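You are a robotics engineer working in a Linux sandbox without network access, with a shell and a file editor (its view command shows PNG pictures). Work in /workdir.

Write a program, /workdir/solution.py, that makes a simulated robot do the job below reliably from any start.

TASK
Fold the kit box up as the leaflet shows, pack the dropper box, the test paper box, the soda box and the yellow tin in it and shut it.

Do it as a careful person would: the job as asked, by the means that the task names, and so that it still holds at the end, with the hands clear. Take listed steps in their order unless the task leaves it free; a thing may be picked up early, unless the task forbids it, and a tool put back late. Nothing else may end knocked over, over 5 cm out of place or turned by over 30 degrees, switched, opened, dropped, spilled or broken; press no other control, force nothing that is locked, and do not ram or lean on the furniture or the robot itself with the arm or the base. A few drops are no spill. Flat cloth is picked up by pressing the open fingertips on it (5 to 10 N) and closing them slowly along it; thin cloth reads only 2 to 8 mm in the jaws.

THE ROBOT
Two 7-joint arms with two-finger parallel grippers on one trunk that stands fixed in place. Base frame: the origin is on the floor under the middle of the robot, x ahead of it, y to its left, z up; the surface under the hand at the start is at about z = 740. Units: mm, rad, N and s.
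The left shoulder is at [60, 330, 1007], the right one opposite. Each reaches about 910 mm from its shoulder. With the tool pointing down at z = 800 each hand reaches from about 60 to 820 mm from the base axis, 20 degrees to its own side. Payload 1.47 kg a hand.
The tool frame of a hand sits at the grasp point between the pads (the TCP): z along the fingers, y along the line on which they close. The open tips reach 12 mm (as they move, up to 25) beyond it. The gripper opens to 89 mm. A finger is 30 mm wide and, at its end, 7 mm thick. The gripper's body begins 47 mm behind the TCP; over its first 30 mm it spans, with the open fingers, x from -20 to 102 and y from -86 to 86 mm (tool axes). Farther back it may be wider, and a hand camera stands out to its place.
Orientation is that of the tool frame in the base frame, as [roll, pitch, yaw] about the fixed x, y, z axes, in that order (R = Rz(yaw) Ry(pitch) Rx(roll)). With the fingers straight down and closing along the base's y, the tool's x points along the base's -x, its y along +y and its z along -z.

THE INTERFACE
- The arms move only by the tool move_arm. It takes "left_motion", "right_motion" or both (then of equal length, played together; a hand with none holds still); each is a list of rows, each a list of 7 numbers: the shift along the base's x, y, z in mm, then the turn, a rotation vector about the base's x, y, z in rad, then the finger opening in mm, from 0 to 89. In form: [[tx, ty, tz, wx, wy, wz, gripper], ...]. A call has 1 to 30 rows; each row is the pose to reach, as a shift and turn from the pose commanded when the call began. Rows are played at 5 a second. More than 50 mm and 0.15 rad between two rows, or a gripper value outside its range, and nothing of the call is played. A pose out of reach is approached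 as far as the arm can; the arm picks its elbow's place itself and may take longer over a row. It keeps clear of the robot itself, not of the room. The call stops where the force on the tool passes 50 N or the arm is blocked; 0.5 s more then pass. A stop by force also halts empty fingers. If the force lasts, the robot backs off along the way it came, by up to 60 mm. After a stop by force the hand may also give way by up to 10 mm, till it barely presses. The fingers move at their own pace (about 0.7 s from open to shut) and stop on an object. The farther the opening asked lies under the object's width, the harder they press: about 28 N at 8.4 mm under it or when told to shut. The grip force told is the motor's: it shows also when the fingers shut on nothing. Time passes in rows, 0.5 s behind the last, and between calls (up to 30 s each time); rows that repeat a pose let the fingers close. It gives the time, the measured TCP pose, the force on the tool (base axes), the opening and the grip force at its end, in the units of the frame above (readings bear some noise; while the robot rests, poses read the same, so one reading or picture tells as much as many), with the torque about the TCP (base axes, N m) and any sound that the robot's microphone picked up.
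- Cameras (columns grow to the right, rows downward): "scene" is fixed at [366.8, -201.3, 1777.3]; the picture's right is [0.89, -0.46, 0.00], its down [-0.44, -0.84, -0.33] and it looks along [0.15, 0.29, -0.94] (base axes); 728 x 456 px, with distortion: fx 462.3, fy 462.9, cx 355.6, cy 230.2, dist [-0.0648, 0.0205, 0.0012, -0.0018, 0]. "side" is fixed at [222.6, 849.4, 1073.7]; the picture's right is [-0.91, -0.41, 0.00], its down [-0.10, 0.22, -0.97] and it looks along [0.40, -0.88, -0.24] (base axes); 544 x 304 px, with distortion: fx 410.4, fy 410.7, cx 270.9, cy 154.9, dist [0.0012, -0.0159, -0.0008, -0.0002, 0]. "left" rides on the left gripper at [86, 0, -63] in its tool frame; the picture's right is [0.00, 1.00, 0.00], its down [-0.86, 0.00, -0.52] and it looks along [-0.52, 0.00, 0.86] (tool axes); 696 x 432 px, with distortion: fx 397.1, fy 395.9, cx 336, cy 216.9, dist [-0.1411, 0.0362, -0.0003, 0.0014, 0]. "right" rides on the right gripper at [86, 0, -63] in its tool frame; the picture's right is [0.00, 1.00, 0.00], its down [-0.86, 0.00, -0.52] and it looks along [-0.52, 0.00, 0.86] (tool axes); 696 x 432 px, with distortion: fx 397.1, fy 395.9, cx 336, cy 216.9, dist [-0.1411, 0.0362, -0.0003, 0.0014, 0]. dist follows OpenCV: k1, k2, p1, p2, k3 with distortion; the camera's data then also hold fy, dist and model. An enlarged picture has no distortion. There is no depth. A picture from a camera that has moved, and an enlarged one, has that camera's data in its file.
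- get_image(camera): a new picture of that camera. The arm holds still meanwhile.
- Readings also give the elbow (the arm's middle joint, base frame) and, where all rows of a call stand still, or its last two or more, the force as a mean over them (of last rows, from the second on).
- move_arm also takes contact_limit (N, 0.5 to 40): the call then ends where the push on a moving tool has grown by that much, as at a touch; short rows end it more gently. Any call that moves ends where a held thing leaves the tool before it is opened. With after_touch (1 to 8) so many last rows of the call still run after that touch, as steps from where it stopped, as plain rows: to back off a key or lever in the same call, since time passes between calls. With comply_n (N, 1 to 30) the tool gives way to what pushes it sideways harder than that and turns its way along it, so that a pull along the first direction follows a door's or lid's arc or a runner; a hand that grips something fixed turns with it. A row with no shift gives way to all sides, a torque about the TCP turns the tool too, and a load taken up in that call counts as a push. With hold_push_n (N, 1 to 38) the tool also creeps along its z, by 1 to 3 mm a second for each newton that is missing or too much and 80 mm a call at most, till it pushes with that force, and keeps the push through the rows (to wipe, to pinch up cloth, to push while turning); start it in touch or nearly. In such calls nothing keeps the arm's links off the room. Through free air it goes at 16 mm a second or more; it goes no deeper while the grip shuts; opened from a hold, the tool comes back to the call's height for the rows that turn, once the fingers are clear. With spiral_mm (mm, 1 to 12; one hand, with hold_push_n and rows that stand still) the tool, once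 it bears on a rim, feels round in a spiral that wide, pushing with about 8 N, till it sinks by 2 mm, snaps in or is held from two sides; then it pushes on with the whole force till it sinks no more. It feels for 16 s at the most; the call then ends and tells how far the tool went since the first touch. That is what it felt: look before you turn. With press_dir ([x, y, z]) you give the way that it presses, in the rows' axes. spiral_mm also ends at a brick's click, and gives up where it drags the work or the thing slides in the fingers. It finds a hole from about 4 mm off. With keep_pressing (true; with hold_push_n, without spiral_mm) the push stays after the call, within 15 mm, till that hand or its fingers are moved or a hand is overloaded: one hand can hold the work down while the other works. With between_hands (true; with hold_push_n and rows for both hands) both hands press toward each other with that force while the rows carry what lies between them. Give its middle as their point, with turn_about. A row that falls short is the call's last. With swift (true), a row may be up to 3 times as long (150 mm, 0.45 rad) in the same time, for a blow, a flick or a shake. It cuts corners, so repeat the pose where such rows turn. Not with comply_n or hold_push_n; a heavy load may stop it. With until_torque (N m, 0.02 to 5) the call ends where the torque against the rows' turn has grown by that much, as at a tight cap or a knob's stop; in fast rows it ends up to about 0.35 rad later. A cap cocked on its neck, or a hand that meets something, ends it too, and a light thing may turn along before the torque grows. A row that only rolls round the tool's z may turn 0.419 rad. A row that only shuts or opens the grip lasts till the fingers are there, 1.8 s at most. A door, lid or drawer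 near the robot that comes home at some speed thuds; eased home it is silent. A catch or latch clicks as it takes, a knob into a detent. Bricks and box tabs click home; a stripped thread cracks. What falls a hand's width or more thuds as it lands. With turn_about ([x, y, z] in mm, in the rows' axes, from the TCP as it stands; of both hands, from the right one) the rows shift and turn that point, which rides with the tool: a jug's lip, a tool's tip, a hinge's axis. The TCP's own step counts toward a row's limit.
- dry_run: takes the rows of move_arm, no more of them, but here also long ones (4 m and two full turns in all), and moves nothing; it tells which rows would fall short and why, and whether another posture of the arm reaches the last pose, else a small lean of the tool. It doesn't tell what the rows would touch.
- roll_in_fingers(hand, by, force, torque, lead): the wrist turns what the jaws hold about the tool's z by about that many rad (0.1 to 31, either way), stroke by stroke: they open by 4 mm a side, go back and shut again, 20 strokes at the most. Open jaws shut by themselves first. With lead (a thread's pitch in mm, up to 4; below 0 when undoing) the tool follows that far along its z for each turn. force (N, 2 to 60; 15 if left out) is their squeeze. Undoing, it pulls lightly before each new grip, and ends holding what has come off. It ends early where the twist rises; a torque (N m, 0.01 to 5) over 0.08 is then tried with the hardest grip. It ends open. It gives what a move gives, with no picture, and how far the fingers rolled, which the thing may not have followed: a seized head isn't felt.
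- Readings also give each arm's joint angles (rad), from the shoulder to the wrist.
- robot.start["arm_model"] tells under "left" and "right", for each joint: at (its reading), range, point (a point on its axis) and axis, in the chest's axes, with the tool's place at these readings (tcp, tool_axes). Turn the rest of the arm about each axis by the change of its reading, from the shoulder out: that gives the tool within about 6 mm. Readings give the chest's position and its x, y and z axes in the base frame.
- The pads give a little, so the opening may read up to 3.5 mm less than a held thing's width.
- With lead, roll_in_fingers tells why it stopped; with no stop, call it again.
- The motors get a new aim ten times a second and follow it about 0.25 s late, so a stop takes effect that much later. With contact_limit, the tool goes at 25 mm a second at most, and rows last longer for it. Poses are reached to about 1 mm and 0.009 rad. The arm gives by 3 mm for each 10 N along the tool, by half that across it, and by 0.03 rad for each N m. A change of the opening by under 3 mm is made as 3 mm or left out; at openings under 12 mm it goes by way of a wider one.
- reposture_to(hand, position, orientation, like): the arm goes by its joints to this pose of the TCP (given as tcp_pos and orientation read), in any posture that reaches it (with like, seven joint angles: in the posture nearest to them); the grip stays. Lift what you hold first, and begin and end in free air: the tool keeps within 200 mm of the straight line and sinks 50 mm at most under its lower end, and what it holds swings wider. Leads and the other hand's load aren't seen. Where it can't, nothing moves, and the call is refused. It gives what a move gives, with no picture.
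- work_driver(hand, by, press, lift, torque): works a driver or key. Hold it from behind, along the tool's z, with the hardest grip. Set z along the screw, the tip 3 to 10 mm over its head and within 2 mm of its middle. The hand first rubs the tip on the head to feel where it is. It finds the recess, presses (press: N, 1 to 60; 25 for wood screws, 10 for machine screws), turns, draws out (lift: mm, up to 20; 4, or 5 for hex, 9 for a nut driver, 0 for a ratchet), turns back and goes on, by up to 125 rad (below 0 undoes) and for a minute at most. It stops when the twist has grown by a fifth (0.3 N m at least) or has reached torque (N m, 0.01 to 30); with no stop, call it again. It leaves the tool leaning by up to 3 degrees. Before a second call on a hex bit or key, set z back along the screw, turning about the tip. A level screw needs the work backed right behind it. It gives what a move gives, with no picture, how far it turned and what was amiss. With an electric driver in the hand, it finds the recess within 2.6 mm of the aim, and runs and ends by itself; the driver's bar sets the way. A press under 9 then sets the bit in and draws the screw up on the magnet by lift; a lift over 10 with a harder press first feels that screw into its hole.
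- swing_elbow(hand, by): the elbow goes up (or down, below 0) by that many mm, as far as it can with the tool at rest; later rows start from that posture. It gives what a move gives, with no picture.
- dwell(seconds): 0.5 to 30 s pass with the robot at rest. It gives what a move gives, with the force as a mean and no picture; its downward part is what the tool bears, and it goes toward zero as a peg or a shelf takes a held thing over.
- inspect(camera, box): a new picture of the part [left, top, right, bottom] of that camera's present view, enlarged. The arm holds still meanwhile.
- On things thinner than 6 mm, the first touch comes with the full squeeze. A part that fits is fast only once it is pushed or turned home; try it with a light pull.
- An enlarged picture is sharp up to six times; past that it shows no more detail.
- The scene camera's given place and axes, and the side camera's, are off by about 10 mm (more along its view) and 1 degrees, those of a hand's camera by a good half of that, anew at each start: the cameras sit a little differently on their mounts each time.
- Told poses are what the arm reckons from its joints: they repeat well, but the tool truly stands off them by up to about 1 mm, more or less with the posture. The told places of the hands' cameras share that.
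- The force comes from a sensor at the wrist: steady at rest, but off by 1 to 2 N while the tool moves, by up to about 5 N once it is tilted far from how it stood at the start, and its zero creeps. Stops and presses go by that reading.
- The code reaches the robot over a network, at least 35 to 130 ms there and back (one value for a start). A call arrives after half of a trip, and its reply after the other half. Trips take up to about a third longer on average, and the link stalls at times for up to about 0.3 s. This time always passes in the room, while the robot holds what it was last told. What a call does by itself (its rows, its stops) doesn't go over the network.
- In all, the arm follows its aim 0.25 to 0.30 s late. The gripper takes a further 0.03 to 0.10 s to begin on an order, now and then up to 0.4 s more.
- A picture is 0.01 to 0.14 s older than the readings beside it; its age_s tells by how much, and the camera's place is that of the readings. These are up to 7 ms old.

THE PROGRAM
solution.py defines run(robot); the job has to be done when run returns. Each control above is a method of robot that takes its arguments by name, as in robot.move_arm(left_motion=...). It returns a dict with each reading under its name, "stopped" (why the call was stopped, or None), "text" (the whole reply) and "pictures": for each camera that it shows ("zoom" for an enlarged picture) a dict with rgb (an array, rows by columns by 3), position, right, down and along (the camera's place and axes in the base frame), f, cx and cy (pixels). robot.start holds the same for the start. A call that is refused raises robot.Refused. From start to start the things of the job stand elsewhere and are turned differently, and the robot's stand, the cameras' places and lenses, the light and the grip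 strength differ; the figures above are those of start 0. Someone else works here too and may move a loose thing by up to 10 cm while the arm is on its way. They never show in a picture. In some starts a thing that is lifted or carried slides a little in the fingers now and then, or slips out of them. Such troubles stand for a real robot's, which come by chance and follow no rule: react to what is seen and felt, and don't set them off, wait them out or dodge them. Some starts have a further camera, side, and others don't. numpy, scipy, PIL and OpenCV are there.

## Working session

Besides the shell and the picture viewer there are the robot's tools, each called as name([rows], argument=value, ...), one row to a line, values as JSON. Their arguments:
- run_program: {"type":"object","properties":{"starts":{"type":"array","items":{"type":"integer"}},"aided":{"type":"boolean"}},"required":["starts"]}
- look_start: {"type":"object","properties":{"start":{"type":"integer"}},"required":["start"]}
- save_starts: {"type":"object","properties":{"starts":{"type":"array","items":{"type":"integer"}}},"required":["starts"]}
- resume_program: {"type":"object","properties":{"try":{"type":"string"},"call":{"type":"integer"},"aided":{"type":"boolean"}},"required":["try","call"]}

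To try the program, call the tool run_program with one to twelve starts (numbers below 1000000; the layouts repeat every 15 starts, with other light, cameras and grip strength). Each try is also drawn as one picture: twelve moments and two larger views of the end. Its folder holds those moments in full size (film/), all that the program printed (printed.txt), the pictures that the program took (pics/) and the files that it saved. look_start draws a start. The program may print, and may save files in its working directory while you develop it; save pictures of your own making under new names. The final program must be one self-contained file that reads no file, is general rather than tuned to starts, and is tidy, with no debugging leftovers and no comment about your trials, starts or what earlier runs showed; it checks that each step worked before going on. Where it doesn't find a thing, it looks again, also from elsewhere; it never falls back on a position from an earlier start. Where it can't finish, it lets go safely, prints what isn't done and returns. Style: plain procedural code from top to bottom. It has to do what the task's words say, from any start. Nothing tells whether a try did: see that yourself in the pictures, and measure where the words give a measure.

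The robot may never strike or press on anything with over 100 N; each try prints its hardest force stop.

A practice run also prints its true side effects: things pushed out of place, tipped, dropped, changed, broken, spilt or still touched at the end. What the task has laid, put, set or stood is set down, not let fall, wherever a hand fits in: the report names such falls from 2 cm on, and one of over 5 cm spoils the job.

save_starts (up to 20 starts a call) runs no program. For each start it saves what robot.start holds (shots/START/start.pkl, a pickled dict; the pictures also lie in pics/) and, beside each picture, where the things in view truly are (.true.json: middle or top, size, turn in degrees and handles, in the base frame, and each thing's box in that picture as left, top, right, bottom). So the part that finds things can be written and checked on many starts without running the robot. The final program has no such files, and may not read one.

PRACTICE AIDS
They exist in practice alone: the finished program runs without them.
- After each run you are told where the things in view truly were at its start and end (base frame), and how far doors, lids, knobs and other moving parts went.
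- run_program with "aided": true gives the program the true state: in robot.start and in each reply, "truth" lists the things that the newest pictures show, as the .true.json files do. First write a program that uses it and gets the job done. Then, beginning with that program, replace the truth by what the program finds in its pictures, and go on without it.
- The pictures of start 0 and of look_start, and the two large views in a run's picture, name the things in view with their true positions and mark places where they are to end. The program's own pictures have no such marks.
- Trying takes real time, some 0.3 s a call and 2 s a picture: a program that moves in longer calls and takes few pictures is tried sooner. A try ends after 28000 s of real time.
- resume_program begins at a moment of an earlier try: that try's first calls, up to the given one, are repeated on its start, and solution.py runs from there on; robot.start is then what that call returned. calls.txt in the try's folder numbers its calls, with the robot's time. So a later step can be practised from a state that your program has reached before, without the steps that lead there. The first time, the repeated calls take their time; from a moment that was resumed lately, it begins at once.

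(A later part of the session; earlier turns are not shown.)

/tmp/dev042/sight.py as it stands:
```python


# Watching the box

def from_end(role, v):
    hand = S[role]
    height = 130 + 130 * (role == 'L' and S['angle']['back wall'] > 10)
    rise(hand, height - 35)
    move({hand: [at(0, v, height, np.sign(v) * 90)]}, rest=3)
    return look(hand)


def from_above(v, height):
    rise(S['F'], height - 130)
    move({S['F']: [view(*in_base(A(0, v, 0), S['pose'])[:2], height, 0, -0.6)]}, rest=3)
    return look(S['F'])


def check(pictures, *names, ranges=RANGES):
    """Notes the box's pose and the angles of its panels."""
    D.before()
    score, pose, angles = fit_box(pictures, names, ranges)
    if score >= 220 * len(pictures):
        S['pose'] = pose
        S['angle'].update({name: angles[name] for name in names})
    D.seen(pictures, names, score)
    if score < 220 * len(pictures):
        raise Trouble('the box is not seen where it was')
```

```bash
cd /workdir/dev; cat build.py; cat pick.py
```

```text
"""build.py [final] [cheat] [v=N] [stop=N] [resume=RUN:STEP]"""
import sys,re,glob,pickle,zlib,base64
parts='core see blank model items plan pick sight fold shut'.split()
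src=''.join(open('/workdir/dev/%s.py'%n).read() for n in parts)
opt={}
for a in sys.argv[1:]:
    k,_,v=a.partition('='); opt[k]=int(v) if v.lstrip('-').isdigit() else v or True
if opt.get('final'):
    src=''.join(l for l in src.splitlines(True) if not re.match(r'\s*(if )?D\.',l))
    assert not re.search(r'\bD\.',src)
else:
    if 'resume' in opt:
        run,step=opt['resume'].split(':'); f=glob.glob('/workdir/runs/%s*/state_%s.pkl'%(run,step))[0]; raw=open(f,'rb').read()
        src=src.replace('    begin(robot)\n','    S.update(robot=robot)\n')
        print(f,'call',pickle.loads(raw)['n']); opt['state']=base64.b64encode(zlib.compress(raw)).decode()
    src+=open('/workdir/dev/dbg2.py').read()+'OPT=%r\n'%opt
compile(src,'solution.py','exec'); open('/workdir/solution.py','w').write(src); print(len(src.splitlines()),'lines')


# Handling the items

TWISTED = 0.6


def overreach(hand, xy, height, lean):
    """How far a place lies beyond the arm's reach, as a shift toward the shoulder."""
    back = shoulder(hand) - xy
    return unit(back) * max(np.linalg.norm(back) - np.sqrt(726 ** 2 - height ** 2) + 14 - 230 * lean @ unit(back), 0)


def rise(hand, height):
    up = height - tip(hand)[2]
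    if up > 5:
        q = S['aim'][hand]
        move({hand: [shifted(hand, A(0, 0, min(up, 50))), shifted(hand, A(*overreach(hand, q[:2], height, q[4:6]), up))]})


def reaching(hand, xy, height, heading, opening, pitch=0):
    """An upright pose over a place, leaning toward the shoulder as far as it takes to get there."""
    lean = cs(heading) * pitch
    return tips_at(*xy, height, heading, lean + overreach(hand, xy, height, lean) / 230, opening)


def raised_rims(height=10):
    """The points on the rims of the box's panels that stand over a height, in the base frame."""
    places = placed(S['angle'])
    points = np.vstack([lifted(FACES[name][0], 1.5) @ places[name][0].T + places[name][1] for name in PANELS])
    return in_base(points[points[:, 2] > height], S['pose'])


def headroom(path, opening, margin):
    """How high the fingertips have to stay for the hand to clear the box along rows of x, y and heading."""
    points, (c, s) = raised_rims(), cs(path[:, 2:])
    dx, dy = points[:, 0] - path[:, :1], points[:, 1] - path[:, 1:2]
    x, y, z = dx * c + dy * s, abs(dy * c - dx * s), points[:, 2] - TABLE + margin + 0 * dx
    jaw = opening / 2
    parts = [(-15, 15, jaw + 7, 0), (-15, 15, jaw + 14, 20), (-20, 20, jaw + 42, 45), (0, 102, 20, 62), (-52, 37, 50, 100)]
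    if S['carrying']:
        parts.append((-35, 35, jaw, -S['carrying']['low']))
    return max((z - level)[(x > back - margin) & (x < front + margin) & (y < half + margin)].max(initial=0)
               for back, front, half, level in parts)


def travel(hand, xy, height, heading, opening, pitch=0):
    """Goes to a place, over everything on the way. A load is kept low, and goes round the raised lid where there is room."""
    start, heading = S['aim'][hand][[0, 1, 3]], wound(hand, heading)
    breadth = max(opening, width(hand))
    detours = [[(u, v, 0) for v in vs] for u in (125, 150, 175) for vs in ((55,), (350, 55))]
    best = (np.inf,)
    for corners in [[]] + detours * bool(S['carrying'] and S['locked']):
        stops = [A(*place, heading) for place in [in_base(A(*corner), S['pose'])[:2] for corner in corners] + [xy]]
        path = np.vstack([np.linspace(a, b, 20) for a, b in zip([start] + stops, stops)])
        level = max(headroom(path, breadth, 18), height)
        room = np.minimum(read(S['from other'], path) - 30, read(S['from other'], path[:, :2] + 102 * cs(path[:, 2]).T) + 30)
        cost = level + 0.05 * np.linalg.norm(np.diff(path[:, :2], axis=0), axis=1).sum() + 5 * max(min(room[0], 0) - room.min(), 0)
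        best = min(best, (cost, level, stops), key=lambda route: route[0])
    _, level, stops = best
    D.route(level, stops)
    rise(hand, level)
    level = max(level, min(tip(hand)[2], 240))
    poses = [(stop[:2], level) for stop in stops] + [(xy, max(height, headroom(stops[-1][None], breadth, 8)))]
    move({hand: [reaching(hand, place, z, heading, opening, pitch) for place, z in poses]}, step=36, rest=2)


def twist(hand):
    """How far the shoulder has wound toward its stop, as it does when the hand turns near it."""
    joints = S['reply'][hand + '_joint angles']
    return joints[0] - joints[1]


def stand_by(hand):
    """Takes a hand out of the way and brings its elbow back on top."""
    place = A(540, 420 * SIDE[hand])
    if np.linalg.norm(S['aim'][hand][:2] - place) > 60 or tip(hand)[2] < 230:
        travel(hand, place, 250, 60 * SIDE[hand], 89)
    if twist(hand) > TWISTED:
        D.say('twisted', hand, np.array(S['reply'][hand + '_joint angles']))
        note(S['robot'].reposture_to(hand=hand, position=list(S['reply'][hand + '_tcp_pos']),
                                     orientation=list(S['reply'][hand + '_orientation']), like=[-0.2, 0, 0, 1.9, 0, 1.2, 0.8]))
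        rebase(hand)
        D.say('untwisted', np.array(S['reply'][hand + '_joint angles']), S['reply']['stopped'], S['aim'][hand])


def grasp(name, hand=None, item=None):
    """How awkward the best way to take an item is, and the hand and heading for it."""
    item = item or S['items'][name]
    hand = hand or ('left' if item['xy'][1] > 0 else 'right')
    others = from_items(set(ITEMS) - {name})
    length, across, _ = item['size']
    best = (np.inf,)
    for heading in np.arange(0, 360, 15) if length == across else item['yaw'] + A(0, 180):
        x, y = cs(heading), cs(heading + 90)
        fingers = item['xy'] + A(*[x * a + y * b * (across / 2 + 13) for a in (-15, 0, 15) for b in (1, -1)])
        walls = 80 - abs(in_box(lifted(fingers, TABLE), S['pose'])).max() if on_floor(item) else 99
        lean = reaching(hand, item['xy'], 0, heading, 0)[4:6]
        cost = (8 * max(10 - min(read(others, fingers).min(), walls), 0) + 3 * max(12 - read(S['from other'], fingers).min(), 0)
                + max(30 - read(S['from other'], item['xy'] + 100 * x), 0)
                + 6 * max(40 - abs(signed(heading - 180 + 22 * SIDE[hand])), 0)
                + 100 * abs(lean @ y) + 100 * max(lean @ x, 0) + 0.05 * abs(signed(heading))
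                + sum(weight * max(headroom(A((*item['xy'], heading)), across + 16, margin) - margin - 6, 0)
                      for weight, margin in ((10, 10), (0.3, 22))))
        best = min(best, (cost, hand, heading))
    return best


def around(xy, radius):
    return xy[0] - radius, xy[0] + radius, xy[1] - radius, xy[1] + radius


def close_in(name):
    """Brings a hand over an item and makes sure of its pose from there."""
    for height, turn in ((80, 0), (190, 0), (110, 25), (80, 0), (190, 0), (110, -25), (80, 0)):
        _, hand, heading = grasp(name)
        stand_by('left' if hand == 'right' else 'right')
        if twist(hand) > TWISTED and tip(hand)[2] > 150:
            stand_by(hand)
        was = S['items'][name]['xy']
        travel(hand, was, height + 40 * (name in S['fallen']), heading + turn, 89)
        item = sighting(look(hand), name, around(was, 190), 0.8)
        D.item(name, item, hand, heading)
        if item['score'] >= (SEEN if name in S['fallen'] else SURE):
            S['items'][name] = item
            if np.linalg.norm(item['xy'] - was) < 30 and grasp(name)[1] == hand:
                return
        elif height == 190:
            search(name)
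    S['fallen'].setdefault(name, 1)
    raise Trouble("the %s can't be made out" % name)


def on_floor(item):
    return within(PANELS['floor'][3], in_box(A(*item['xy'], TABLE), S['pose']))


def handles(item):
    """The ways in which the jaws can span an item: across or along it, at its middle or toward an end."""
    ways = (item['yaw'], item['size']), (item['yaw'] + 90, item['size'][[1, 0, 2]])
    return [dict(item, xy=item['xy'] + share * size[0] * cs(yaw), yaw=yaw, size=size, score=0)
            for share in (0, 0.3, -0.3) for yaw, size in ways if share == 0 or size[0] != size[1]]


def seize(name, hand, top, slack=0, play=16):
    """Grips an item across. The slack is how far its width and its surroundings may be misjudged."""
    item, heading = S['items'][name], grasp(name, hand)[2]
    across = item['size'][1]
    lean = reaching(hand, item['xy'], 30, heading, 0)[4:6]
    floor = 3 * on_floor(item)
    low = max(top - 14, 3 + abs(lean @ cs(heading)) * 15 + abs(lean @ cs(heading + 90)) * (across / 2 + 12))
    pose = lambda z: tips_at(*(item['xy'] + lean * (z - top / 2)), floor + z, heading, lean, across + play)
    travel(hand, item['xy'], top + 60, heading, across + play)
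    move({hand: [pose(top + z) for z in ((36,) if S['fallen'] else (30, 12))]}, step=20, rest=2)
    touched = move({hand: [pose(low)]}, step=4, contact_limit=6)
    if touched and tip(hand)[2] > floor + low + slack:
        raise Trouble('a finger lands beside the %s too soon' % name)
    squeezed = max(across - 9 - slack, 13)
    move({hand: [shifted(hand, A(0, 0, 2 * touched), squeezed)]}, rest=3)
    D.say('grip', name, width(hand), low, lean, touched, tip(hand))
    if not squeezed + 4 < width(hand) < across + 2.5 + slack:
        raise Trouble('the %s is not in the jaws' % name)
    S['carrying'] = dict(name=name, hand=hand, heading=heading, pitch=lean @ cs(heading), low=low, width=width(hand))


def nudge(name):
    """Brings an item to lie flat and free. By turns it lifts it out onto the table and draws it by its top toward free room."""
    hand, xy = grasp(name)[1], S['items'][name]['xy']
    rise(hand, 190)
    move({hand: [view(*xy, 300, 0, -0.6)]}, rest=3)
    item = sighting(look(hand), name, around(xy, 120), 0.8)
    D.item(name, item, 'above', 0)
    item = S['items'][name] = item if item['score'] >= SEEN else S['items'][name]
    others, upright = from_items(set(ITEMS) - {name}), item['size'][2] > 42

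    def room(shift):
        outline = item_rim(item) + shift
        u, v, _ = in_box(lifted(outline, TABLE), S['pose']).T
        walls = 78 - np.maximum(abs(u), abs(v)) if on_floor(item) else np.maximum(abs(u) - 83, abs(v - 90) - 180) / 2.5
        return min(walls.min(), read(others, outline).min() + 8, read(S['from rim'], outline).min(), 30) - 0.05 * np.hypot(*shift)
    shifts = product(item['yaw'] + (A(90, 270) if upright else np.arange(0, 360, 30)), (40,) if upright else (16, 28, 40))
    shift = max((far * cs(angle) for angle, far in shifts), key=room)
    away = min(item['xy'] - raised_rims(70)[:, :2], key=np.linalg.norm, default=A(999, 0))
    beside_lid = np.linalg.norm(away) < 75 and not on_floor(item)
    travel(hand, item['xy'], 100, np.degrees(np.arctan2(*away[::-1])) if beside_lid else grasp(name, hand)[2],
           0, 0.35 * beside_lid)
    felt = move({hand: [shifted(hand, A(0, 0, 12 - tip(hand)[2]))]}, step=3, contact_limit=3)
    D.say('nudge', felt, tip(hand), shift, item['size'])
    top = tip(hand)[2]
    raised = top > item['size'][2] + 12
    if felt and not upright and (raised or on_floor(item)) and S['misses'] % 2:
        if not raised:
            item = S['items'][name] = min(handles(item), key=lambda handle: grasp(name, hand, handle)[0] // 20)
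        seize(name, hand, max(top - 20, min(top - 3, 36)), 20, 16 if raised else 10)
        item['size'] = item['size'] + (50, 0, 0)
        put(*parking(name, from_blank(S['pose'])), 0)
    elif felt:
        move({hand: [S['aim'][hand]] * 3 + [shifted(hand, A(*shift + 4 * unit(shift), 0))]}, step=3, rest=3, hold_push_n=4, press_dir=DOWN)
        item['xy'] = item['xy'] + shift
    item['score'] = 0
    rebase(hand)
    rise(hand, 120)


def take(name):
    """Takes an item up and tells whether it could; one that is askew or hemmed in is nudged instead."""
    cost, hand, _ = grasp(name)
    item = S['items'][name]
    S['misses'] += 1
    if item['score'] < SURE or item['size'][2] > 42 or cost > 350 or S['misses'] > 2:
        nudge(name)
    else:
        seize(name, hand, item['size'][2])
    S['misses'] = 0
    return bool(S['carrying'])


def put(xy, yaw, floor):
    """Carries the held item to a place, feels it down on a floor and lets go. Where that is barred, it takes the item back."""
    grip, item = S['carrying'], S['items'][S['carrying']['name']]
    hand, heading, opening = grip['hand'], signed(2 * yaw) / 2, S['aim'][grip['hand']][6]

    def pose(z, along=0):
        return reaching(hand, xy + cs(heading) * (along + grip['pitch'] * (z - 10)), floor + z, heading, opening, grip['pitch'])
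    move({hand: [shifted(hand, A(0, 0, 20))]}, step=10)
    D.drop(hand, heading, opening, grip, floor)
    travel(hand, xy, 50, heading, opening, grip['pitch'])
    for along in (0, 4, -4):
        if width(hand) < grip['width'] - 4:
            raise Trouble('the %s has slipped out' % grip['name'])
        move({hand: [pose(grip['low'] + 30, along)]}, step=20, rest=2)
        touched = move({hand: [pose(1, along)]}, step=2.5, contact_limit=4)
        D.say('put', grip['name'], touched, tip(hand), grip['low'], width(hand))
        if tip(hand)[2] < floor + grip['low'] + 14:
            break
    if tip(hand)[2] > floor + grip['low'] + 24 and np.any(xy != item['xy']):
        return put(item['xy'], grip['heading'], 3 * on_floor(item))
    move({hand: [shifted(hand, 0, grip['width'] + 10)]}, rest=3)
    S['carrying'] = None
    item.update(xy=xy, yaw=heading, score=0)
    rise(hand, 100)


def parking(name, swept):
    """The nearest free place for an item, and its yaw there."""
    item, grip = S['items'][name], S['carrying']
    others = from_items(set(ITEMS) - {name})
    spots = grid(AREA, 2 * CELL, 0)[..., :2].reshape(-1, 2)
    best = (np.inf,)
    for yaw in (0, 45, 88, 135):
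        outline = spots[:, None] + rim(footprint(item['size'], yaw), 10)[0]
        lack = lambda chart, wanted: np.maximum(wanted - read(chart, outline).min(1), 0)
        cost = (30 * lack(swept, CLEAR + 6) + 30 * lack(S['from rim'], 6) + 2 * lack(S['from other'], 35) + 6 * lack(others, 28)
                + 3 * np.maximum(np.linalg.norm(spots - shoulder(grip['hand']), axis=1) - 700, 0)
                + 0.3 * np.linalg.norm(spots - item['xy'], axis=1) + 0.1 * abs(signed(2 * yaw) / 2 - signed(grip['heading'])))
        best = min(best, (cost.min(), *spots[cost.argmin()], yaw))
    D.say('park', name, best)
    return A(*best[1:3]), best[3]


def make_room(goal):
    """Sets aside the items that lie where the blank has to pass. Tells whether the way was already free."""
    swept = from_blank(*np.linspace(S['pose'], goal, 6))
    blocking = [name for name, item in S['items'].items() if read(swept, item_rim(item)).min() < CLEAR - 5]
    if blocking:
        name = min(blocking, key=grasp)
        close_in(name)
        if take(name):
            put(*parking(name, swept), 0)
    return not blocking
```

```bash
cd /workdir/dev; cat core.py see.py sight.py
```

```text
import re
from itertools import product

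import cv2
import numpy as np
from scipy.spatial.transform import Rotation

TABLE = 740.
SIDE = {'left': 1, 'right': -1}
AREA, CELL = (240, 960, -620, 620), 4.
DOWN = [0, 0, -1]
HIGH = 95
SURE, SEEN = 0.84, 0.5
CLEAR = 30

S = {}


class Trouble(Exception):
    """A step went wrong and may be tried again."""


class Unfinished(Exception):
    """The job can't go on."""


def A(*values):
    return np.array(values, float)


def unit(v):
    return np.asarray(v, float) / np.linalg.norm(v)


def cs(degrees):
    return A(np.cos(np.radians(degrees)), np.sin(np.radians(degrees)))


def signed(degrees):
    return (degrees + 180) % 360 - 180


def lifted(points, z):
    return np.concatenate([points, np.full(points.shape[:-1] + (1,), z)], -1)


def frame(pose):
    """The box's axes: u across it and away from the robot, v toward the lid, z up."""
    c, s = cs(pose[2])
    return A(A(c, s, 0) * S['mirror'], (-s, c, 0), (0, 0, 1))


def in_base(points, pose):
    return points @ frame(pose) + A(pose[0], pose[1], TABLE)


def in_box(points, pose):
    return (points - A(pose[0], pose[1], TABLE)) @ frame(pose).T


def way(u, v, z=0):
    return A(u, v, z) @ frame(S['pose'])


# A hand's pose: x, y, z of the TCP; the heading of its camera's side; its lean along x and y; the opening.

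def tip_length(opening):
    return np.sqrt(55 ** 2 - (opening / 2 - 9) ** 2) - 29.9


def lean_turn(lean):
    n = np.linalg.norm(lean)
    return Rotation.from_rotvec(A(-lean[1], lean[0], 0) * (np.arctan(n) / n if n > 1e-9 else 0)).as_matrix()


def axes(q):
    c, s = cs(q[3])
    return lean_turn(q[4:6]) @ A((c, s, 0), (s, -c, 0), (0, 0, -1))


def tips_at(x, y, height, heading, lean, opening):
    q = A(x, y, TABLE + height, heading, *lean, opening)
    q[:3] -= axes(q)[:, 2] * tip_length(opening)
    return q


def at(u, v, z, heading, lean=(0, 0), opening=0):
    """The pose with the fingertips at a place of the box; heading and lean are in the box's axes too."""
    d = way(*cs(heading))
    return tips_at(*in_base(A(u, v, z), S['pose'])[:2], z, np.degrees(np.arctan2(d[1], d[0])), way(*lean)[:2], opening)


def shifted(hand, shift, opening=None):
    q = S['aim'][hand].copy()
    q[:3] += shift
    q[6] = q[6] if opening is None else opening
    return q


def measured(hand):
    turn = Rotation.from_euler('xyz', S['reply'][hand + '_orientation']).as_matrix()
    lean = turn[:2, 2] / turn[2, 2]
    x = lean_turn(lean).T @ turn[:, 0]
    aim = S['aim'][hand]
    return A(*S['reply'][hand + '_tcp_pos'], aim[3] + signed(np.degrees(np.arctan2(x[1], x[0])) - aim[3]), *lean, aim[6])


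def rebase(hand):
    S['aim'][hand] = measured(hand)


def width(hand):
    return S['reply'][hand + '_gripper_width']


def tip(hand):
    q = measured(hand)
    return in_box(q[:3] + axes(q)[:, 2] * tip_length(width(hand)), S['pose'])


def force(hand):
    return frame(S['pose']) @ S['reply'][hand + '_wrist_force']


def note(reply):
    S['reply'] = reply
    S['clicks'] += ' '.join(re.findall('heard:.*', reply['text'])).count('click')


def wound(hand, heading):
    """A heading as the wrist reaches it."""
    centre = 180 + 158 * SIDE[hand]
    return centre + signed(heading - centre)


def move(paths, step=45., turn=8., rest=0, **options):
    """Takes one or both hands through poses; tells whether a touch ended it."""
    hands = list(paths)
    rows = [A(*[S['aim'][h] for h in hands])]
    for k in range(max(map(len, paths.values()))):
        goal = A(*[paths[h][min(k, len(paths[h]) - 1)] for h in hands])
        for q, now, h in zip(goal, rows[-1], hands):
            if abs(q[3] - now[3]) > 1e-6:
                q[3] = wound(h, q[3])
        d = goal - rows[-1]
        turns = np.hypot(d[:, 3], np.degrees(np.linalg.norm(d[:, 4:6], axis=1)))
        count = max(1, *np.linalg.norm(d[:, :3], axis=1) / step, *turns / turn)
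        rows += list(np.linspace(rows[-1], goal, int(np.ceil(count - 1e-6)) + 1)[1:])
    rows = A(*rows[1:], *[rows[-1]] * rest)
    for first in range(0, len(rows), 30):
        motion = {}
        for h, part in zip(hands, rows[first:first + 30].swapaxes(0, 1)):
            start = S['aim'][h]
            motion[h + '_motion'] = [np.r_[q[:3] - start[:3], Rotation.from_matrix(axes(q) @ axes(start).T).as_rotvec(),
                                           np.clip(q[6], 0, 89)].tolist() for q in part]
        note(S['robot'].move_arm(**motion, **options))
        stop = S['reply']['stopped']
        row = re.search(r'row (\d+)', stop or '')
        last = min(first + (int(row.group(1)) if row else 30), len(rows)) - 1
        S['aim'].update(zip(hands, rows[last].copy()))
        D.trace(paths, options)
        gaps = {h: np.linalg.norm(measured(h)[:3] - S['aim'][h][:3]) - np.linalg.norm(force(h)) for h in hands}
        astray = [h for h in hands if stop or gaps[h] > 5 and 'hold_push_n' not in options]
        for h in astray:
            D.short(h, gaps[h], stop)
            rebase(h)
        if stop and 'changed by as much' in stop:
            return True
        if stop and ('held thing' not in stop or S['carrying']) or astray and max(gaps.values()) > 75:
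            raise Trouble(stop or 'the arm falls short of its aim')
        if stop or astray and last + 1 < len(rows):
            return move(dict(zip(hands, rows[min(last + 1, len(rows) - 1):].swapaxes(0, 1))), step, turn, **options)
    return False


def wait(seconds):
    note(S['robot'].dwell(seconds=seconds))


def begin(robot):
    S.clear()
    S.update(robot=robot, reply=robot.start, aim={}, mirror=1, pose=np.zeros(3), clicks=0, misses=0, locked=False, swung=False,
             lost=False, carrying=None, holding=None, mount={hand: np.zeros(6) for hand in SIDE}, white={}, items={}, fallen={},
             angle=dict.fromkeys(PANELS, 0))
    for hand, side in SIDE.items():
        heading = 180 + side * (150 + np.degrees(robot.start[hand + '_joint angles'][6]))
        S['aim'][hand] = A(0, 0, 0, heading, 0, 0, width(hand))
        rebase(hand)


# Pictures

def prepare(picture, hand):
    picture = dict(picture, hand=hand, opening=width(hand), tool=measured(hand))
    picture['soft'] = cv2.GaussianBlur(np.asarray(picture['rgb'], np.float32), (0, 0), 0.7)
    return picture


def look(hand, part=None):
    if part is None:
        reply = S['robot'].get_image(camera=hand)
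    else:
        reply = S['robot'].inspect(camera=hand, box=[int(p) for p in part])
    return prepare(reply['pictures'][hand if part is None else 'zoom'], hand)


def camera(picture, sway=0):
    """The camera's place and axes, corrected for the way it sits on its mount."""
    mount = S['mount'][picture['hand']] + sway
    told = A(picture['right'], picture['down'], picture['along'])
    return picture['position'] + mount[:3] @ told, Rotation.from_rotvec(np.radians(mount[3:])).as_matrix() @ told


def project(picture, points, sway=0):
    centre, turn = camera(picture, sway)
    x, y, z = np.moveaxis((points - centre) @ turn.T, -1, 0)
    x, y = x / np.maximum(z, 1e-3), y / np.maximum(z, 1e-3)
    k1, k2, p1, p2, k3 = picture.get('dist', [0] * 5)
    r2 = np.minimum(x * x + y * y, 2)
    scale = 1 + k1 * r2 + k2 * r2 ** 2 + k3 * r2 ** 3
    x, y = x * scale + 2 * p1 * x * y + p2 * (r2 + 2 * x * x), y * scale + p1 * (r2 + 2 * y * y) + 2 * p2 * x * y
    return np.stack([picture['f'] * x + picture['cx'], picture.get('fy', picture['f']) * y + picture['cy']], -1)


def sample(picture, pixels):
    """The colours at a 2D array of pixels, NaN outside the picture."""
    x, y = np.clip(np.moveaxis(pixels, -1, 0), -9, 9999).astype(np.float32)
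    return cv2.remap(picture['soft'], x, y, cv2.INTER_LINEAR, borderMode=cv2.BORDER_CONSTANT, borderValue=[np.nan] * 4)


def grid(area, cell, height):
    x, y = np.meshgrid(np.arange(area[0], area[1], cell), np.arange(area[2], area[3], cell), indexing='ij')
    return lifted(np.dstack([x, y]).astype(float), TABLE + height)


def tint(rgb):
    """Colour without brightness, as log(r/g) + i log(b/g)."""
    r, g, b = np.moveaxis(np.log(rgb + 5), -1, 0)
    return (r - g) + 1j * (b - g)


def learn_white(picture):
    blue = picture['soft'][..., 2]
    bright = tint(picture['soft'][blue >= np.percentile(blue, 90)])
    S['white'][picture['hand']] = np.median(bright.real) + 1j * np.median(bright.imag)


def wood_map(pictures):
    """The table from above: -1 for wood, 1 for anything else, 0 where nothing is seen."""
    total = 0
    for picture in pictures:
        rgb = sample(picture, project(picture, grid(AREA, CELL, 2)))
        colour = tint(rgb) - S['white'][picture['hand']]
        seen = np.nan_to_num(rgb[..., 0]) > 0.45 * np.median(picture['soft'][..., 0])
        total = total + np.where(seen, np.clip((0.24 - colour.real + colour.imag) / 0.05, -1, 1), 0)
    return np.clip(total, -1, 1).astype(np.float32)


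def find_edges(picture, points, normals, tangents, reach):
    """Where the picture turns from light to dark along each normal: which were found, their pixels, their ways."""
    steps = np.linspace(-reach - 1, reach + 1, 41)
    pixels = project(picture, points[:, None] + normals[:, None] * steps[:, None])
    light = sample(picture, pixels)[..., 1:].mean(-1)
    ok = np.isfinite(light).all(1)
    light = np.nan_to_num(light) + 1
    fall = light[:, :-2] - light[:, 2:]
    k = (fall * np.exp(-0.5 * (steps[1:-1] / reach) ** 2)).argmax(1)
    row = np.arange(len(k))
    ok &= (k > 0) & (k < 38) & (light[row, np.maximum(k - 7, 0)] > 1.25 * light[row, np.minimum(k + 9, 40)])
    weight = np.maximum(fall - 0.5 * fall[row, k, None], 0) * (abs(np.arange(39) - k[:, None]) <= 6) + 1e-9
    found = (weight[..., None] * pixels[:, 1:-1]).sum(1) / weight.sum(1)[:, None]
    along = project(picture, points + tangents) - pixels[:, 20]
    across = along[:, ::-1] * (1, -1) / (np.linalg.norm(along, axis=1)[:, None] + 1e-9)
    across *= np.sign(((pixels[:, 21] - pixels[:, 20]) * across).sum(1))[:, None]
    return ok, found[ok], across[ok]


def settle(misses, x, prior, spread, scale):
    """Least squares that heeds a prior and plays down strays."""
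    for _ in range(3):
        miss = misses(x)
        slope = np.column_stack([(misses(x + 0.01 * e) - miss) / 0.01 for e in np.eye(len(x))])
        weight = 1 / (1 + (miss / scale) ** 2)
        normal = slope.T @ (slope * weight[:, None]) + np.diag(spread ** -2.)
        x = x - np.linalg.solve(normal, slope.T @ (weight * miss) + (x - prior) / spread ** 2)
    return x, misses(x)


# Watching the box

def slant():
    """How far the lid's front edge has risen about the foot of the back wall, in degrees."""
    return S['angle']['back wall'] + 0.77 * S['angle']['lid']


def from_end(role, v):
    hand = S[role]
    height = 130 + 130 * (role == 'L' and slant() > 10)
    rise(hand, height - 35)
    move({hand: [at(0, v, height, np.sign(v) * 90)]}, rest=3)
    return look(hand)


def from_above(v, height):
    rise(S['F'], height - 130)
    move({S['F']: [view(*in_base(A(0, v, 0), S['pose'])[:2], height, 0, -0.6)]}, rest=3)
    return look(S['F'])


def check(pictures, *names, ranges=RANGES):
    """Notes the box's pose and the angles of its panels."""
    D.before()
    score, pose, angles = fit_box(pictures, names, ranges)
    S['lost'] = score < 220 * len(pictures)
    if not S['lost']:
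        S['pose'] = pose
        S['angle'].update({name: angles[name] for name in names})
    D.seen(pictures, names, score)
    if S['lost']:
        raise Trouble('the box is not seen where it was')


def find_box():
    """Seeks the box all round its last place."""
    pictures, last, fits = overview(*VIEWS[0]), S['pose'], []
    for shift in product((-70, 0, 70), range(-90, 91, 30), (-14, 14)):
        S['pose'] = last + shift
        for step, count in ((10, 3), (3, 2)):
            score, S['pose'] = best_pose(pictures, 4, S['pose'], S['angle'], step, count)
        fits.append((score, S['pose']))
    S['pose'] = max(fits, key=lambda fit: fit[0])[1]
    try:
        check(pictures)
    finally:
        S['pose'] = last if S['lost'] else S['pose']
```

```bash
cd /workdir/dev; cat shut.py dbg2.py
```

```text
# Packing and shutting

SLOTS = {'dropper box': (-25, 35), 'yellow tin': (44.5, 35), 'test paper box': (-33, -22), 'soda box': (35, -22)}


def inside(name):
    """Whether an item was last seen on the box's floor, clear of where the wings and the flap go."""
    item = S['items'][name]
    u, v, _ = in_box(lifted(item_rim(item), TABLE), S['pose']).T
    return item['score'] >= SURE and item['size'][2] < 42 and abs(u).max() < 73 and -66 < v.min() and v.max() < 82


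def packed(name):
    """Whether an item lies inside and leaves room for those that are still to come."""
    outline = in_box(lifted(item_rim(S['items'][name]), TABLE), S['pose'])[:, :2]
    return inside(name) and not any((abs(outline - SLOTS[other]) < A(*ITEMS[other][0][:2]) / 2 + (-2, 8)).all(1).any()
                                    for other in SLOTS if not inside(other))


def look_inside():
    """Looks straight down into the box and notes its pose and what lies in it."""
    stand_by(S['L'])
    picture = from_above(0, 290)
    check([picture])
    for name in ITEMS:
        item = sighting(picture, name, around(S['pose'], 110), 0.8)
        if item['score'] >= SURE:
            S['items'][name] = item
            D.item(name, item, 'top', 0)
        elif item['score'] < SEEN and inside(name):
            S['items'][name]['score'] = 0


def pack():
    """Puts the next item into its slot. Tells whether all lie in the box."""
    look_inside()
    for name in sorted(SLOTS, key=lambda name: -S['fallen'].get(name, 0)):
        if not packed(name):
            close_in(name)
        if not packed(name):
            if take(name):
                put(in_base(A(*SLOTS[name], 0), S['pose'])[:2], S['pose'][2], 3)
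            return False
    return True


def against(v, z):
    """The shut hand, leaning toward the lid's end, with the front corner of its tip at a place."""
    return at(0, *(A(v, z) + 15 * unit((1, -0.7))), 90, (0, 0.7))


def behind_lid(a, r=185):
    c, s = cs(a)
    return against(86.5 + r * c + 1.5 * s, 1.5 + r * s - 1.5 * c)


def lid_point(b, along, out):
    c, s = cs(b)
    return A(86.5 - along * s + out * c, 49.8 + along * c + out * s)


def on_lid(b, r, out=0):
    return at(0, *lid_point(b, r, 1.5 + out + 15 * abs(cs(b - 55)[1])), 90, (0, 0.7))


def on_corner(b, x, y, out=0):
    """The open hand with one fingertip on the lid and the other at x, y from the lid's front edge."""
    rear, front = lid_point(b, 120, 1.5 + out), lid_point(b, 162.6 + x, y + out)
    d = rear - front
    return at(0, *(rear + front) / 2, 0, (0, -d[1] / d[0]), np.linalg.norm(d))


def likeness(pictures, b):
    """How well two views agree on the lid's print if the lid stands at an angle."""
    u, along = np.mgrid[-60:60, 20:152]
    points = in_base(np.dstack([u, *lid_point(b, along, 1.5)]), S['pose'])
    lights = [np.log(np.nan_to_num(sample(picture, project(picture, points))[..., 1]) + 12) for picture in pictures]
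    first, second = (cv2.GaussianBlur(light, (0, 0), 1.2) - cv2.GaussianBlur(light, (0, 0), 4) for light in lights)
    return (first * second).sum() / (np.linalg.norm(first) * np.linalg.norm(second) + 1e-9)


def lid_angle():
    """How far the lid has swung from the flat blank; 180 degrees is shut."""
    if S['swung']:
        pictures = [from_above(v, 400) for v in (50, -120)]
        match, b = max((likeness(pictures, b), b) for b in np.arange(50, 100, 0.5))
        D.say('print', match, b); D.pair(pictures)
        if match > 0.6:
            S['angle'].update({'back wall': 88, 'lid': b + 2})
            if b < 87:
                check(pictures)
        else:
            S['angle'].update({'back wall': 50, 'lid': 46})
            check(pictures, 'back wall', 'lid', ranges={'back wall': range(30, 92, 6), 'lid': range(0, 64, 2)})
    return S['angle']['back wall'] + S['angle']['lid']


def shut():
    """One hand swings the lid over and backs the box; the other tucks the flap in and presses the lid home."""
    front, rear = S['F'], S['L']
    swung = lid_angle()
    if swung >= 177:
        return True
    if swung < 125:
        hold('front wall')
        S['swung'] = True
        move({rear: [at(0, 330, 250, 90, (0, 0.7)), behind_lid(24, 250)]})
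        move({rear: [behind_lid(a) for a in np.linspace(24, 88, 8)]
              + [on_lid(b, r) for b, r in ((0, 122), (12, 106), (24, 90), (36, 76), (46, 70))]}, step=14, rest=1)
        D.show('46')
        release(8)
        move({front: [at(0, v, z, 0, (0, -0.7)) for v, z in ((-150, 70), (-170, 150))]}, step=25)
    else:
        move({rear: [at(0, 200, 220, 90, (0, 0.7)), on_lid(30, 70, 25), on_lid(46, 70)]}, step=25)
    move({rear: [on_lid(b, 70) for b in (52, 58, 63, 68)]}, step=6, rest=1)
    D.show('68')
    move({front: [on_corner(68, 26, -16, out) + np.r_[way(0, v), np.zeros(4)] for out, v in ((40, -40), (22, -8), (8, 0))]}, step=25)
    move({front: [on_corner(70, 26, -16)]}, step=4, rest=1)
    move({rear: [on_lid(68, 55, 18), against(104, 80), against(104, 36)]}, step=20)
    move({rear: [against(88.5, 36)]}, step=4, rest=1)
    D.show('backed')
    move({front: [on_corner(70, *p) for p in ((12, -20), (3, -22), (-7, -21))]}, step=2, rest=2)
    D.show('tucked')
    move({front: [on_corner(b, -7, -21) for b in (73, 76, 80)]}, step=4, rest=1)
    move({front: [on_corner(80, 10, -17), on_corner(80, 28, -12)]}, step=3, rest=2)
    D.show('open')
    move({front: [on_corner(b, 28, -12) for b in (84, 88, 92)]}, step=4, rest=2)
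    D.log('home', front, rear)
    D.show('home')
    wait(10)
    move({front: [on_corner(92, 28, -12, 90)]}, step=10, rest=1)
    move({rear: [against(130, 50), against(170, 150)]}, step=10)
    S['angle']['flap'] = 88
    wait(10)
    D.show('left'); D.snap('shut%d' % D.n)


def let_go():
    """Ends whatever the hands were doing and lifts them clear."""
    release()
    for hand in SIDE:
        rebase(hand)
        if S['carrying'] and S['carrying']['hand'] == hand:
            grip, S['carrying'] = S['carrying'], None
            S['items'][grip['name']].update(xy=S['aim'][hand][:2].copy(), score=0)
            S['fallen'][grip['name']] = S['reply']['time']
            if width(hand) > grip['width'] - 4:
                move({hand: [shifted(hand, A(0, 0, -tip(hand)[2]))]}, step=4, contact_limit=5)
        move({hand: [shifted(hand, 0, max(S['aim'][hand][6], min(width(hand) + 12, 89)))]}, rest=3)
        rise(hand, 130)


def clear_away():
    let_go()
    for hand in SIDE:
        stand_by(hand)


def persist(what, step, *details, rounds=8):
    """Repeats a step, which looks before it acts, until it sees that it is done."""
    if D.skip(what, details): return
    troubled = False
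    for _ in range(rounds):
        try:
            if troubled:
                let_go()
            troubled = False
            for role in 'FL':
                if twist(S[role]) > 2 * TWISTED and not (S['holding'] and HOLDS[S['holding']][0] == role):
                    stand_by(S[role])
            if S['lost'] and step is not arrange:
                find_box()
            if step(*details):
                return
        except (Trouble, S['robot'].Refused) as trouble:
            print('%s: %s' % (what, trouble))
            troubled = True
    raise Unfinished(what + ' did not work')


def run(robot):
    begin(robot)
    D.start()
    try:
        survey()
        S['goal'] = work_place()
        persist('bringing the blank into reach', arrange, rounds=14)
        for s in (1, -1):
            persist('folding a side', fold_panel, ('side', s), 143, 8, 70)
        for name in ('back ear', 'front ear'):
            for s in (-1, 1):
                persist('folding a ' + name, fold_ear, (name, s))
        persist('raising the front wall', raise_front)
        persist('locking the front wall', lock_front)
        for s in (1, -1):
            persist('folding a wing', fold_panel, ('wing', s), 155, 6, 84)
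        persist('folding the flap', fold_panel, 'flap', 163, 6, 60)
        persist('raising the back wall', raise_back)
        persist('packing', pack, rounds=24)
        persist('shutting the lid', shut, rounds=4)
        print('The kit box is folded, packed and shut.')
    except (Unfinished, Trouble, robot.Refused) as reason:
        print('Not done: %s.' % reason)
    for _ in range(3):
        try:
            clear_away()
            break
        except (Trouble, robot.Refused) as trouble:
            print('clearing the hands: %s' % trouble)
    D.end()


# ---------------- development aids ----------------
import time, pickle, zlib, base64, builtins
def print(*a,loud=True):
    with open('log.txt','a') as f: builtins.print(*a,file=f)
    if loud or OPT.get('v',1)>0: builtins.print(*a)
np.set_printoptions(precision=1, suppress=True, linewidth=200)
SHORT={'right side':'sR','left side':'sL','right front ear':'fR','left front ear':'fL','right back ear':'bR','left back ear':'bL','front wall':'FW','wall top':'WT','inner wall':'IW','back wall':'BW','lid':'LID','lid flap':'FL','right lid wing':'wR','left lid wing':'wL'}
def true_name(n):
    if isinstance(n,str): return 'kit box '+{'flap':'lid flap'}.get(n,n)
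    return 'kit box %s %s'%('right' if n[1]*S['mirror']>0 else 'left',{'wing':'lid wing'}.get(n[0],n[0]))
def brief(n): return n[:7] if isinstance(n,str) else n[0][:7]+'-+'[n[1]>0]
class Proxy:
    def __init__(s,r): s.r=r; s.start=r.start; s.Refused=r.Refused
    def __getattr__(s,k):
        def f(**kw):
            r=getattr(s.r,k)(**kw); D.n+=1; D.note(r); return r
        return f
class D:
    n=0; T={}; when={}; data=[]; said=set(); stepno=0; lifts=[]; last={}; errs=[]
    def note(r):
        for t in (r.get('truth') or []): D.T[t['name']]=t; D.when[t['name']]=D.n
        for l in re.findall('heard:.*',r.get('text') or ''): print('   #%d'%D.n,l[:80],loud='click' not in l)
    def start():
        S['robot']=Proxy(S['robot']); D.note(S['robot'].start); D.aided='truth' in S['robot'].start or bool(OPT.get('aided'))
        if OPT.get('state'):
            st=pickle.loads(zlib.decompress(base64.b64decode(OPT['state']))); D.until=st.pop('stepno'); D.n=st.pop('n'); D.T=st.pop('T'); S.update(st); S['fallen']=dict.fromkeys(S.get('fallen',()),1); S.setdefault('swung',False); S.setdefault('misses',0); S.setdefault('locked',D.until>10)
        else: D.until=0; S['cams']=[c for c in ('scene','side') if c in S['robot'].start['pictures']]
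    def skip(what,details):
        D.stepno+=1
        if D.stepno<D.until: return True
        if D.stepno>OPT.get('stop',99): raise Unfinished('stopped for practice')
        st={k:v for k,v in S.items() if k not in('robot','reply')}; st['reply']={k:v for k,v in S['reply'].items() if k!='pictures'}
        pickle.dump(dict(st,stepno=D.stepno,n=D.n,T=D.T),open('state_%d.pkl'%D.stepno,'wb'))
        print('== %d #%d t=%.0f'%(D.stepno,D.n,S['reply']['time']),what,*[d for d in details[:1] if d is not None and str(d) not in what],loud=False)
        D.what=what
    def say(*a):
        print('  ',*[round(float(x),2) if isinstance(x,(float,np.floating)) else np.array(x) if isinstance(x,tuple) else x for x in a],loud=False)
    def trace(paths,options):
        r=S['reply']
        if S['holding']:
            f=np.linalg.norm(force(S[HOLDS[S['holding']][0]]))
            if f>36 or OPT.get('holder'): D.say('#%d holder'%D.n,force(S[HOLDS[S['holding']][0]]),tip(S[HOLDS[S['holding']][0]]))
        if r['stopped'] and 'changed by as much' not in r['stopped']: 
            print('   #%d stopped:'%D.n,r['stopped'][:90],*['%s%s F%s'%(h[0],tip(h),force(h)) for h in SIDE])
            if 'held thing' not in r['stopped']: D.snap('stop%d'%D.n)
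        if not r['stopped'] and 'hold_push_n' not in options:
            for h in paths:
                e=np.linalg.norm(measured(h)[:3]-S['aim'][h][:3])
                D.errs.append((D.n,h,e,np.linalg.norm(force(h)),measured(h)[:3]-S['aim'][h][:3]))
    def short(h,gap,stop):
        if not stop and gap>12: D.say('#%d SHORT'%D.n,h,gap,force(h),np.array(S['reply'][h+'_joint angles']))
    def pair(pictures): pickle.dump(dict(pictures=[{k:v for k,v in p.items() if k!='soft'} for p in pictures],pose=S['pose'],mount=S['mount'],mirror=S['mirror']),open('pair%d.pkl'%D.n,'wb'))
    def snap(name,X=None,size=330):
        X=in_base(A(0,20,50),S['pose']) if X is None else X
        for c in S['cams']:
            P=S['robot'].get_image(camera=c)['pictures'][c]; H,W=P['rgb'].shape[:2]
            d=X-P['position']; z=d@P['along']; u=P['f']*(d@P['right'])/z+P['cx']; v=P['f']*(d@P['down'])/z+P['cy']
            hh=min(size/2*P['f']/z,H/2); ww=hh*W/H; u=np.clip(u,ww,W-ww); v=np.clip(v,hh,H-hh)
            Z=S['robot'].inspect(camera=c,box=[int(b) for b in (u-ww,v-hh,u+ww,v+hh)])['pictures']['zoom']
            cv2.imwrite('%s_%s.png'%(name,c),np.asarray(Z['rgb'])[...,::-1])
    def route(level,stops):
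        if S['carrying']: D.say('route %.0f'%level,*[in_box(A(*s[:2],TABLE),S['pose'])[:2].round() for s in stops])
    dropped=set(); rng=None
    def drop(hand,heading,opening,grip,floor):
        if not OPT.get('drop') or not floor or grip['name'] in D.dropped or len(D.dropped)>=OPT['drop']: return
        if D.rng is None: D.rng=np.random.default_rng(int(abs(S['robot'].start['left_tcp_pos'][0])*10))
        if len(D.dropped)+(4-list(SLOTS).index(grip['name']))>OPT['drop'] and D.rng.random()<0.3: return
        D.dropped.add(grip['name']); r=D.rng
        u,v=(r.uniform(35,108),r.uniform(-45,55)) if r.random()<0.7 else (r.uniform(-30,60),r.uniform(-110,20))
        travel(hand,in_base(A(u,v,0),S['pose'])[:2],72,heading+r.uniform(-35,35),opening,grip['pitch'])
        name=grip['name']; c=S['carrying']; S['carrying']=None
        move({hand:[shifted(hand,0,grip['width']+14)]},rest=4); move({hand:[shifted(hand,A(0,0,30))]},rest=1); move({hand:[shifted(hand,0,opening)]},rest=3); S['carrying']=c
        D.fresh(); t=D.T.get(name); print('   DROP',name,round(u),round(v),'->',in_box(A(*t['centre']),S['pose']) if t else '')
        raise Trouble('dropped for practice')
    def quit(): return OPT.get('quit')
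    def chart(chart):
        cv2.imwrite('chart.png',np.uint8(np.dstack([chart*100+128,np.clip(S['from other']*3,0,255),np.clip(S['from rim']*3,0,255)])[::-1,::-1]))
    def item(name,item,hand,heading):
        t=D.T.get(name); e=''
        if t and 'xy' in item: e='err %s %.0f'%(item['xy']-t['centre'][:2],signed(2*(item['yaw']-t['yaw']))/2)
        D.say('see',name,hand,round(heading),item['score'],item.get('xy'),e)
    def fresh():
        if not D.aided: return
        for c in S['cams']: S['robot'].get_image(camera=c)
    def angles(age=3): return {n:D.T[true_name(n)]['now'] for n in PANELS if n!='floor' and true_name(n) in D.T and D.when.get(true_name(n),-99)>=D.n-age}
    def truth():
        T={k:t for k,t in D.T.items() if D.when.get(k,-99)>=D.n-3}
        if 'kit box' not in T: return None
        a=lambda n: abs(T.get('kit box '+n,{}).get('now',9))
        loc={'right side':(81.5,0),'left side':(-81.5,0),'front wall':(0,-86.6),'back wall':(0,86.5)}
        if a('back wall')<3:
            loc['lid']=(0,134.8)
            if a('lid')<3: loc.update({'lid flap':(0,297.4),'left lid wing':(-77,216.2),'right lid wing':(77,216.2)})
        if a('front wall')<3: loc['wall top']=(0,-134.8)
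        P=[(0,0)]; Q=[T['kit box']['centre'][:2]]
        for n,p in loc.items():
            if 'kit box '+n in T: P.append(p); Q.append(T['kit box '+n]['pivot'][:2])
        P=np.array(P)@[1,1j]; Q=np.array(Q)@[1,1j]
        z=np.sum((Q-Q.mean())*np.conj(P-P.mean()))+4000*np.exp(1j*np.radians(T['kit box']['yaw'])); z/=abs(z); o=Q.mean()-z*P.mean()
        return A(o.real,o.imag,S['pose'][2]+signed(np.degrees(np.angle(z))-S['pose'][2]))
    def changes():
        a=D.angles(); out=' '.join('%s=%d'%(brief(n),v) for n,v in a.items() if abs(v-D.last.get(n,0))>2); D.last.update({n:v for n,v in a.items() if abs(v-D.last.get(n,0))>2}); return out
    def before(): D.was=S['pose'].copy(),dict(S['angle']); D.t0=time.process_time()
    def seen(pictures,names,score):
        t=time.process_time()-D.t0; D.fresh(); pose=D.truth(); a=D.angles(); strip=lambda p:{k:v for k,v in p.items() if k not in('soft',1,2,4,8)}
        D.data.append(dict(n=D.n,what=D.what,picture=strip(pictures[0]),more=[strip(p) for p in pictures[1:]],role=pictures[0]['hand'][0],names=names,true=pose,angles=a,pose=D.was[0],guess=D.was[1],mount=S['mount'],white=S['white'],mirror=S['mirror'],holding=S['holding'],locked=S['locked']))
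        m=dict(a); m.pop('wall top',0); m.pop('inner wall',0)
        if 'wall top' in a and 'inner wall' in a: m['wall top']=(a['wall top']+a['inner wall'])/2
        D.say('#%d'%D.n,S['pose'],'sc%d %.0fs'%(score,t),*['%s=%.0f'%(brief(n),S['angle'][n]) for n in names],*(['| err',S['pose']-pose,D.changes()] if pose is not None else []))
        if pose is not None and (abs((S['pose']-pose)*(1,1,2.5)).max()>4 or any(abs(S['angle'][n]-m[n])>14 for n in names if n in m)):
            print('   #%d MISREAD'%D.n,S['pose']-pose,*['%s=%.0f/%.0f'%(brief(n),S['angle'][n],m.get(n,-99)) for n in names])
            if OPT.get('cheat'): S['pose']=pose; S['angle'].update(m)
    def show(tag):
        if D.aided: D.fresh(); D.say('#%d'%D.n,tag,D.truth(),D.changes())
    def log(tag,*hs):
        D.say(tag,*['%s%s F%s w%.1f'%(h[0],tip(h),force(h),width(h)) for h in hs])
    def lift(a,table,place,f):
        D.lifts.append('%s'%place)
        if a==48: D.say('lift %.1f'%table,*D.lifts,f); D.lifts=[]
    def end():
        D.show('end'); pickle.dump(D.data,open('looks.pkl','wb')); pickle.dump(D.errs,open('errs.pkl','wb'))
```

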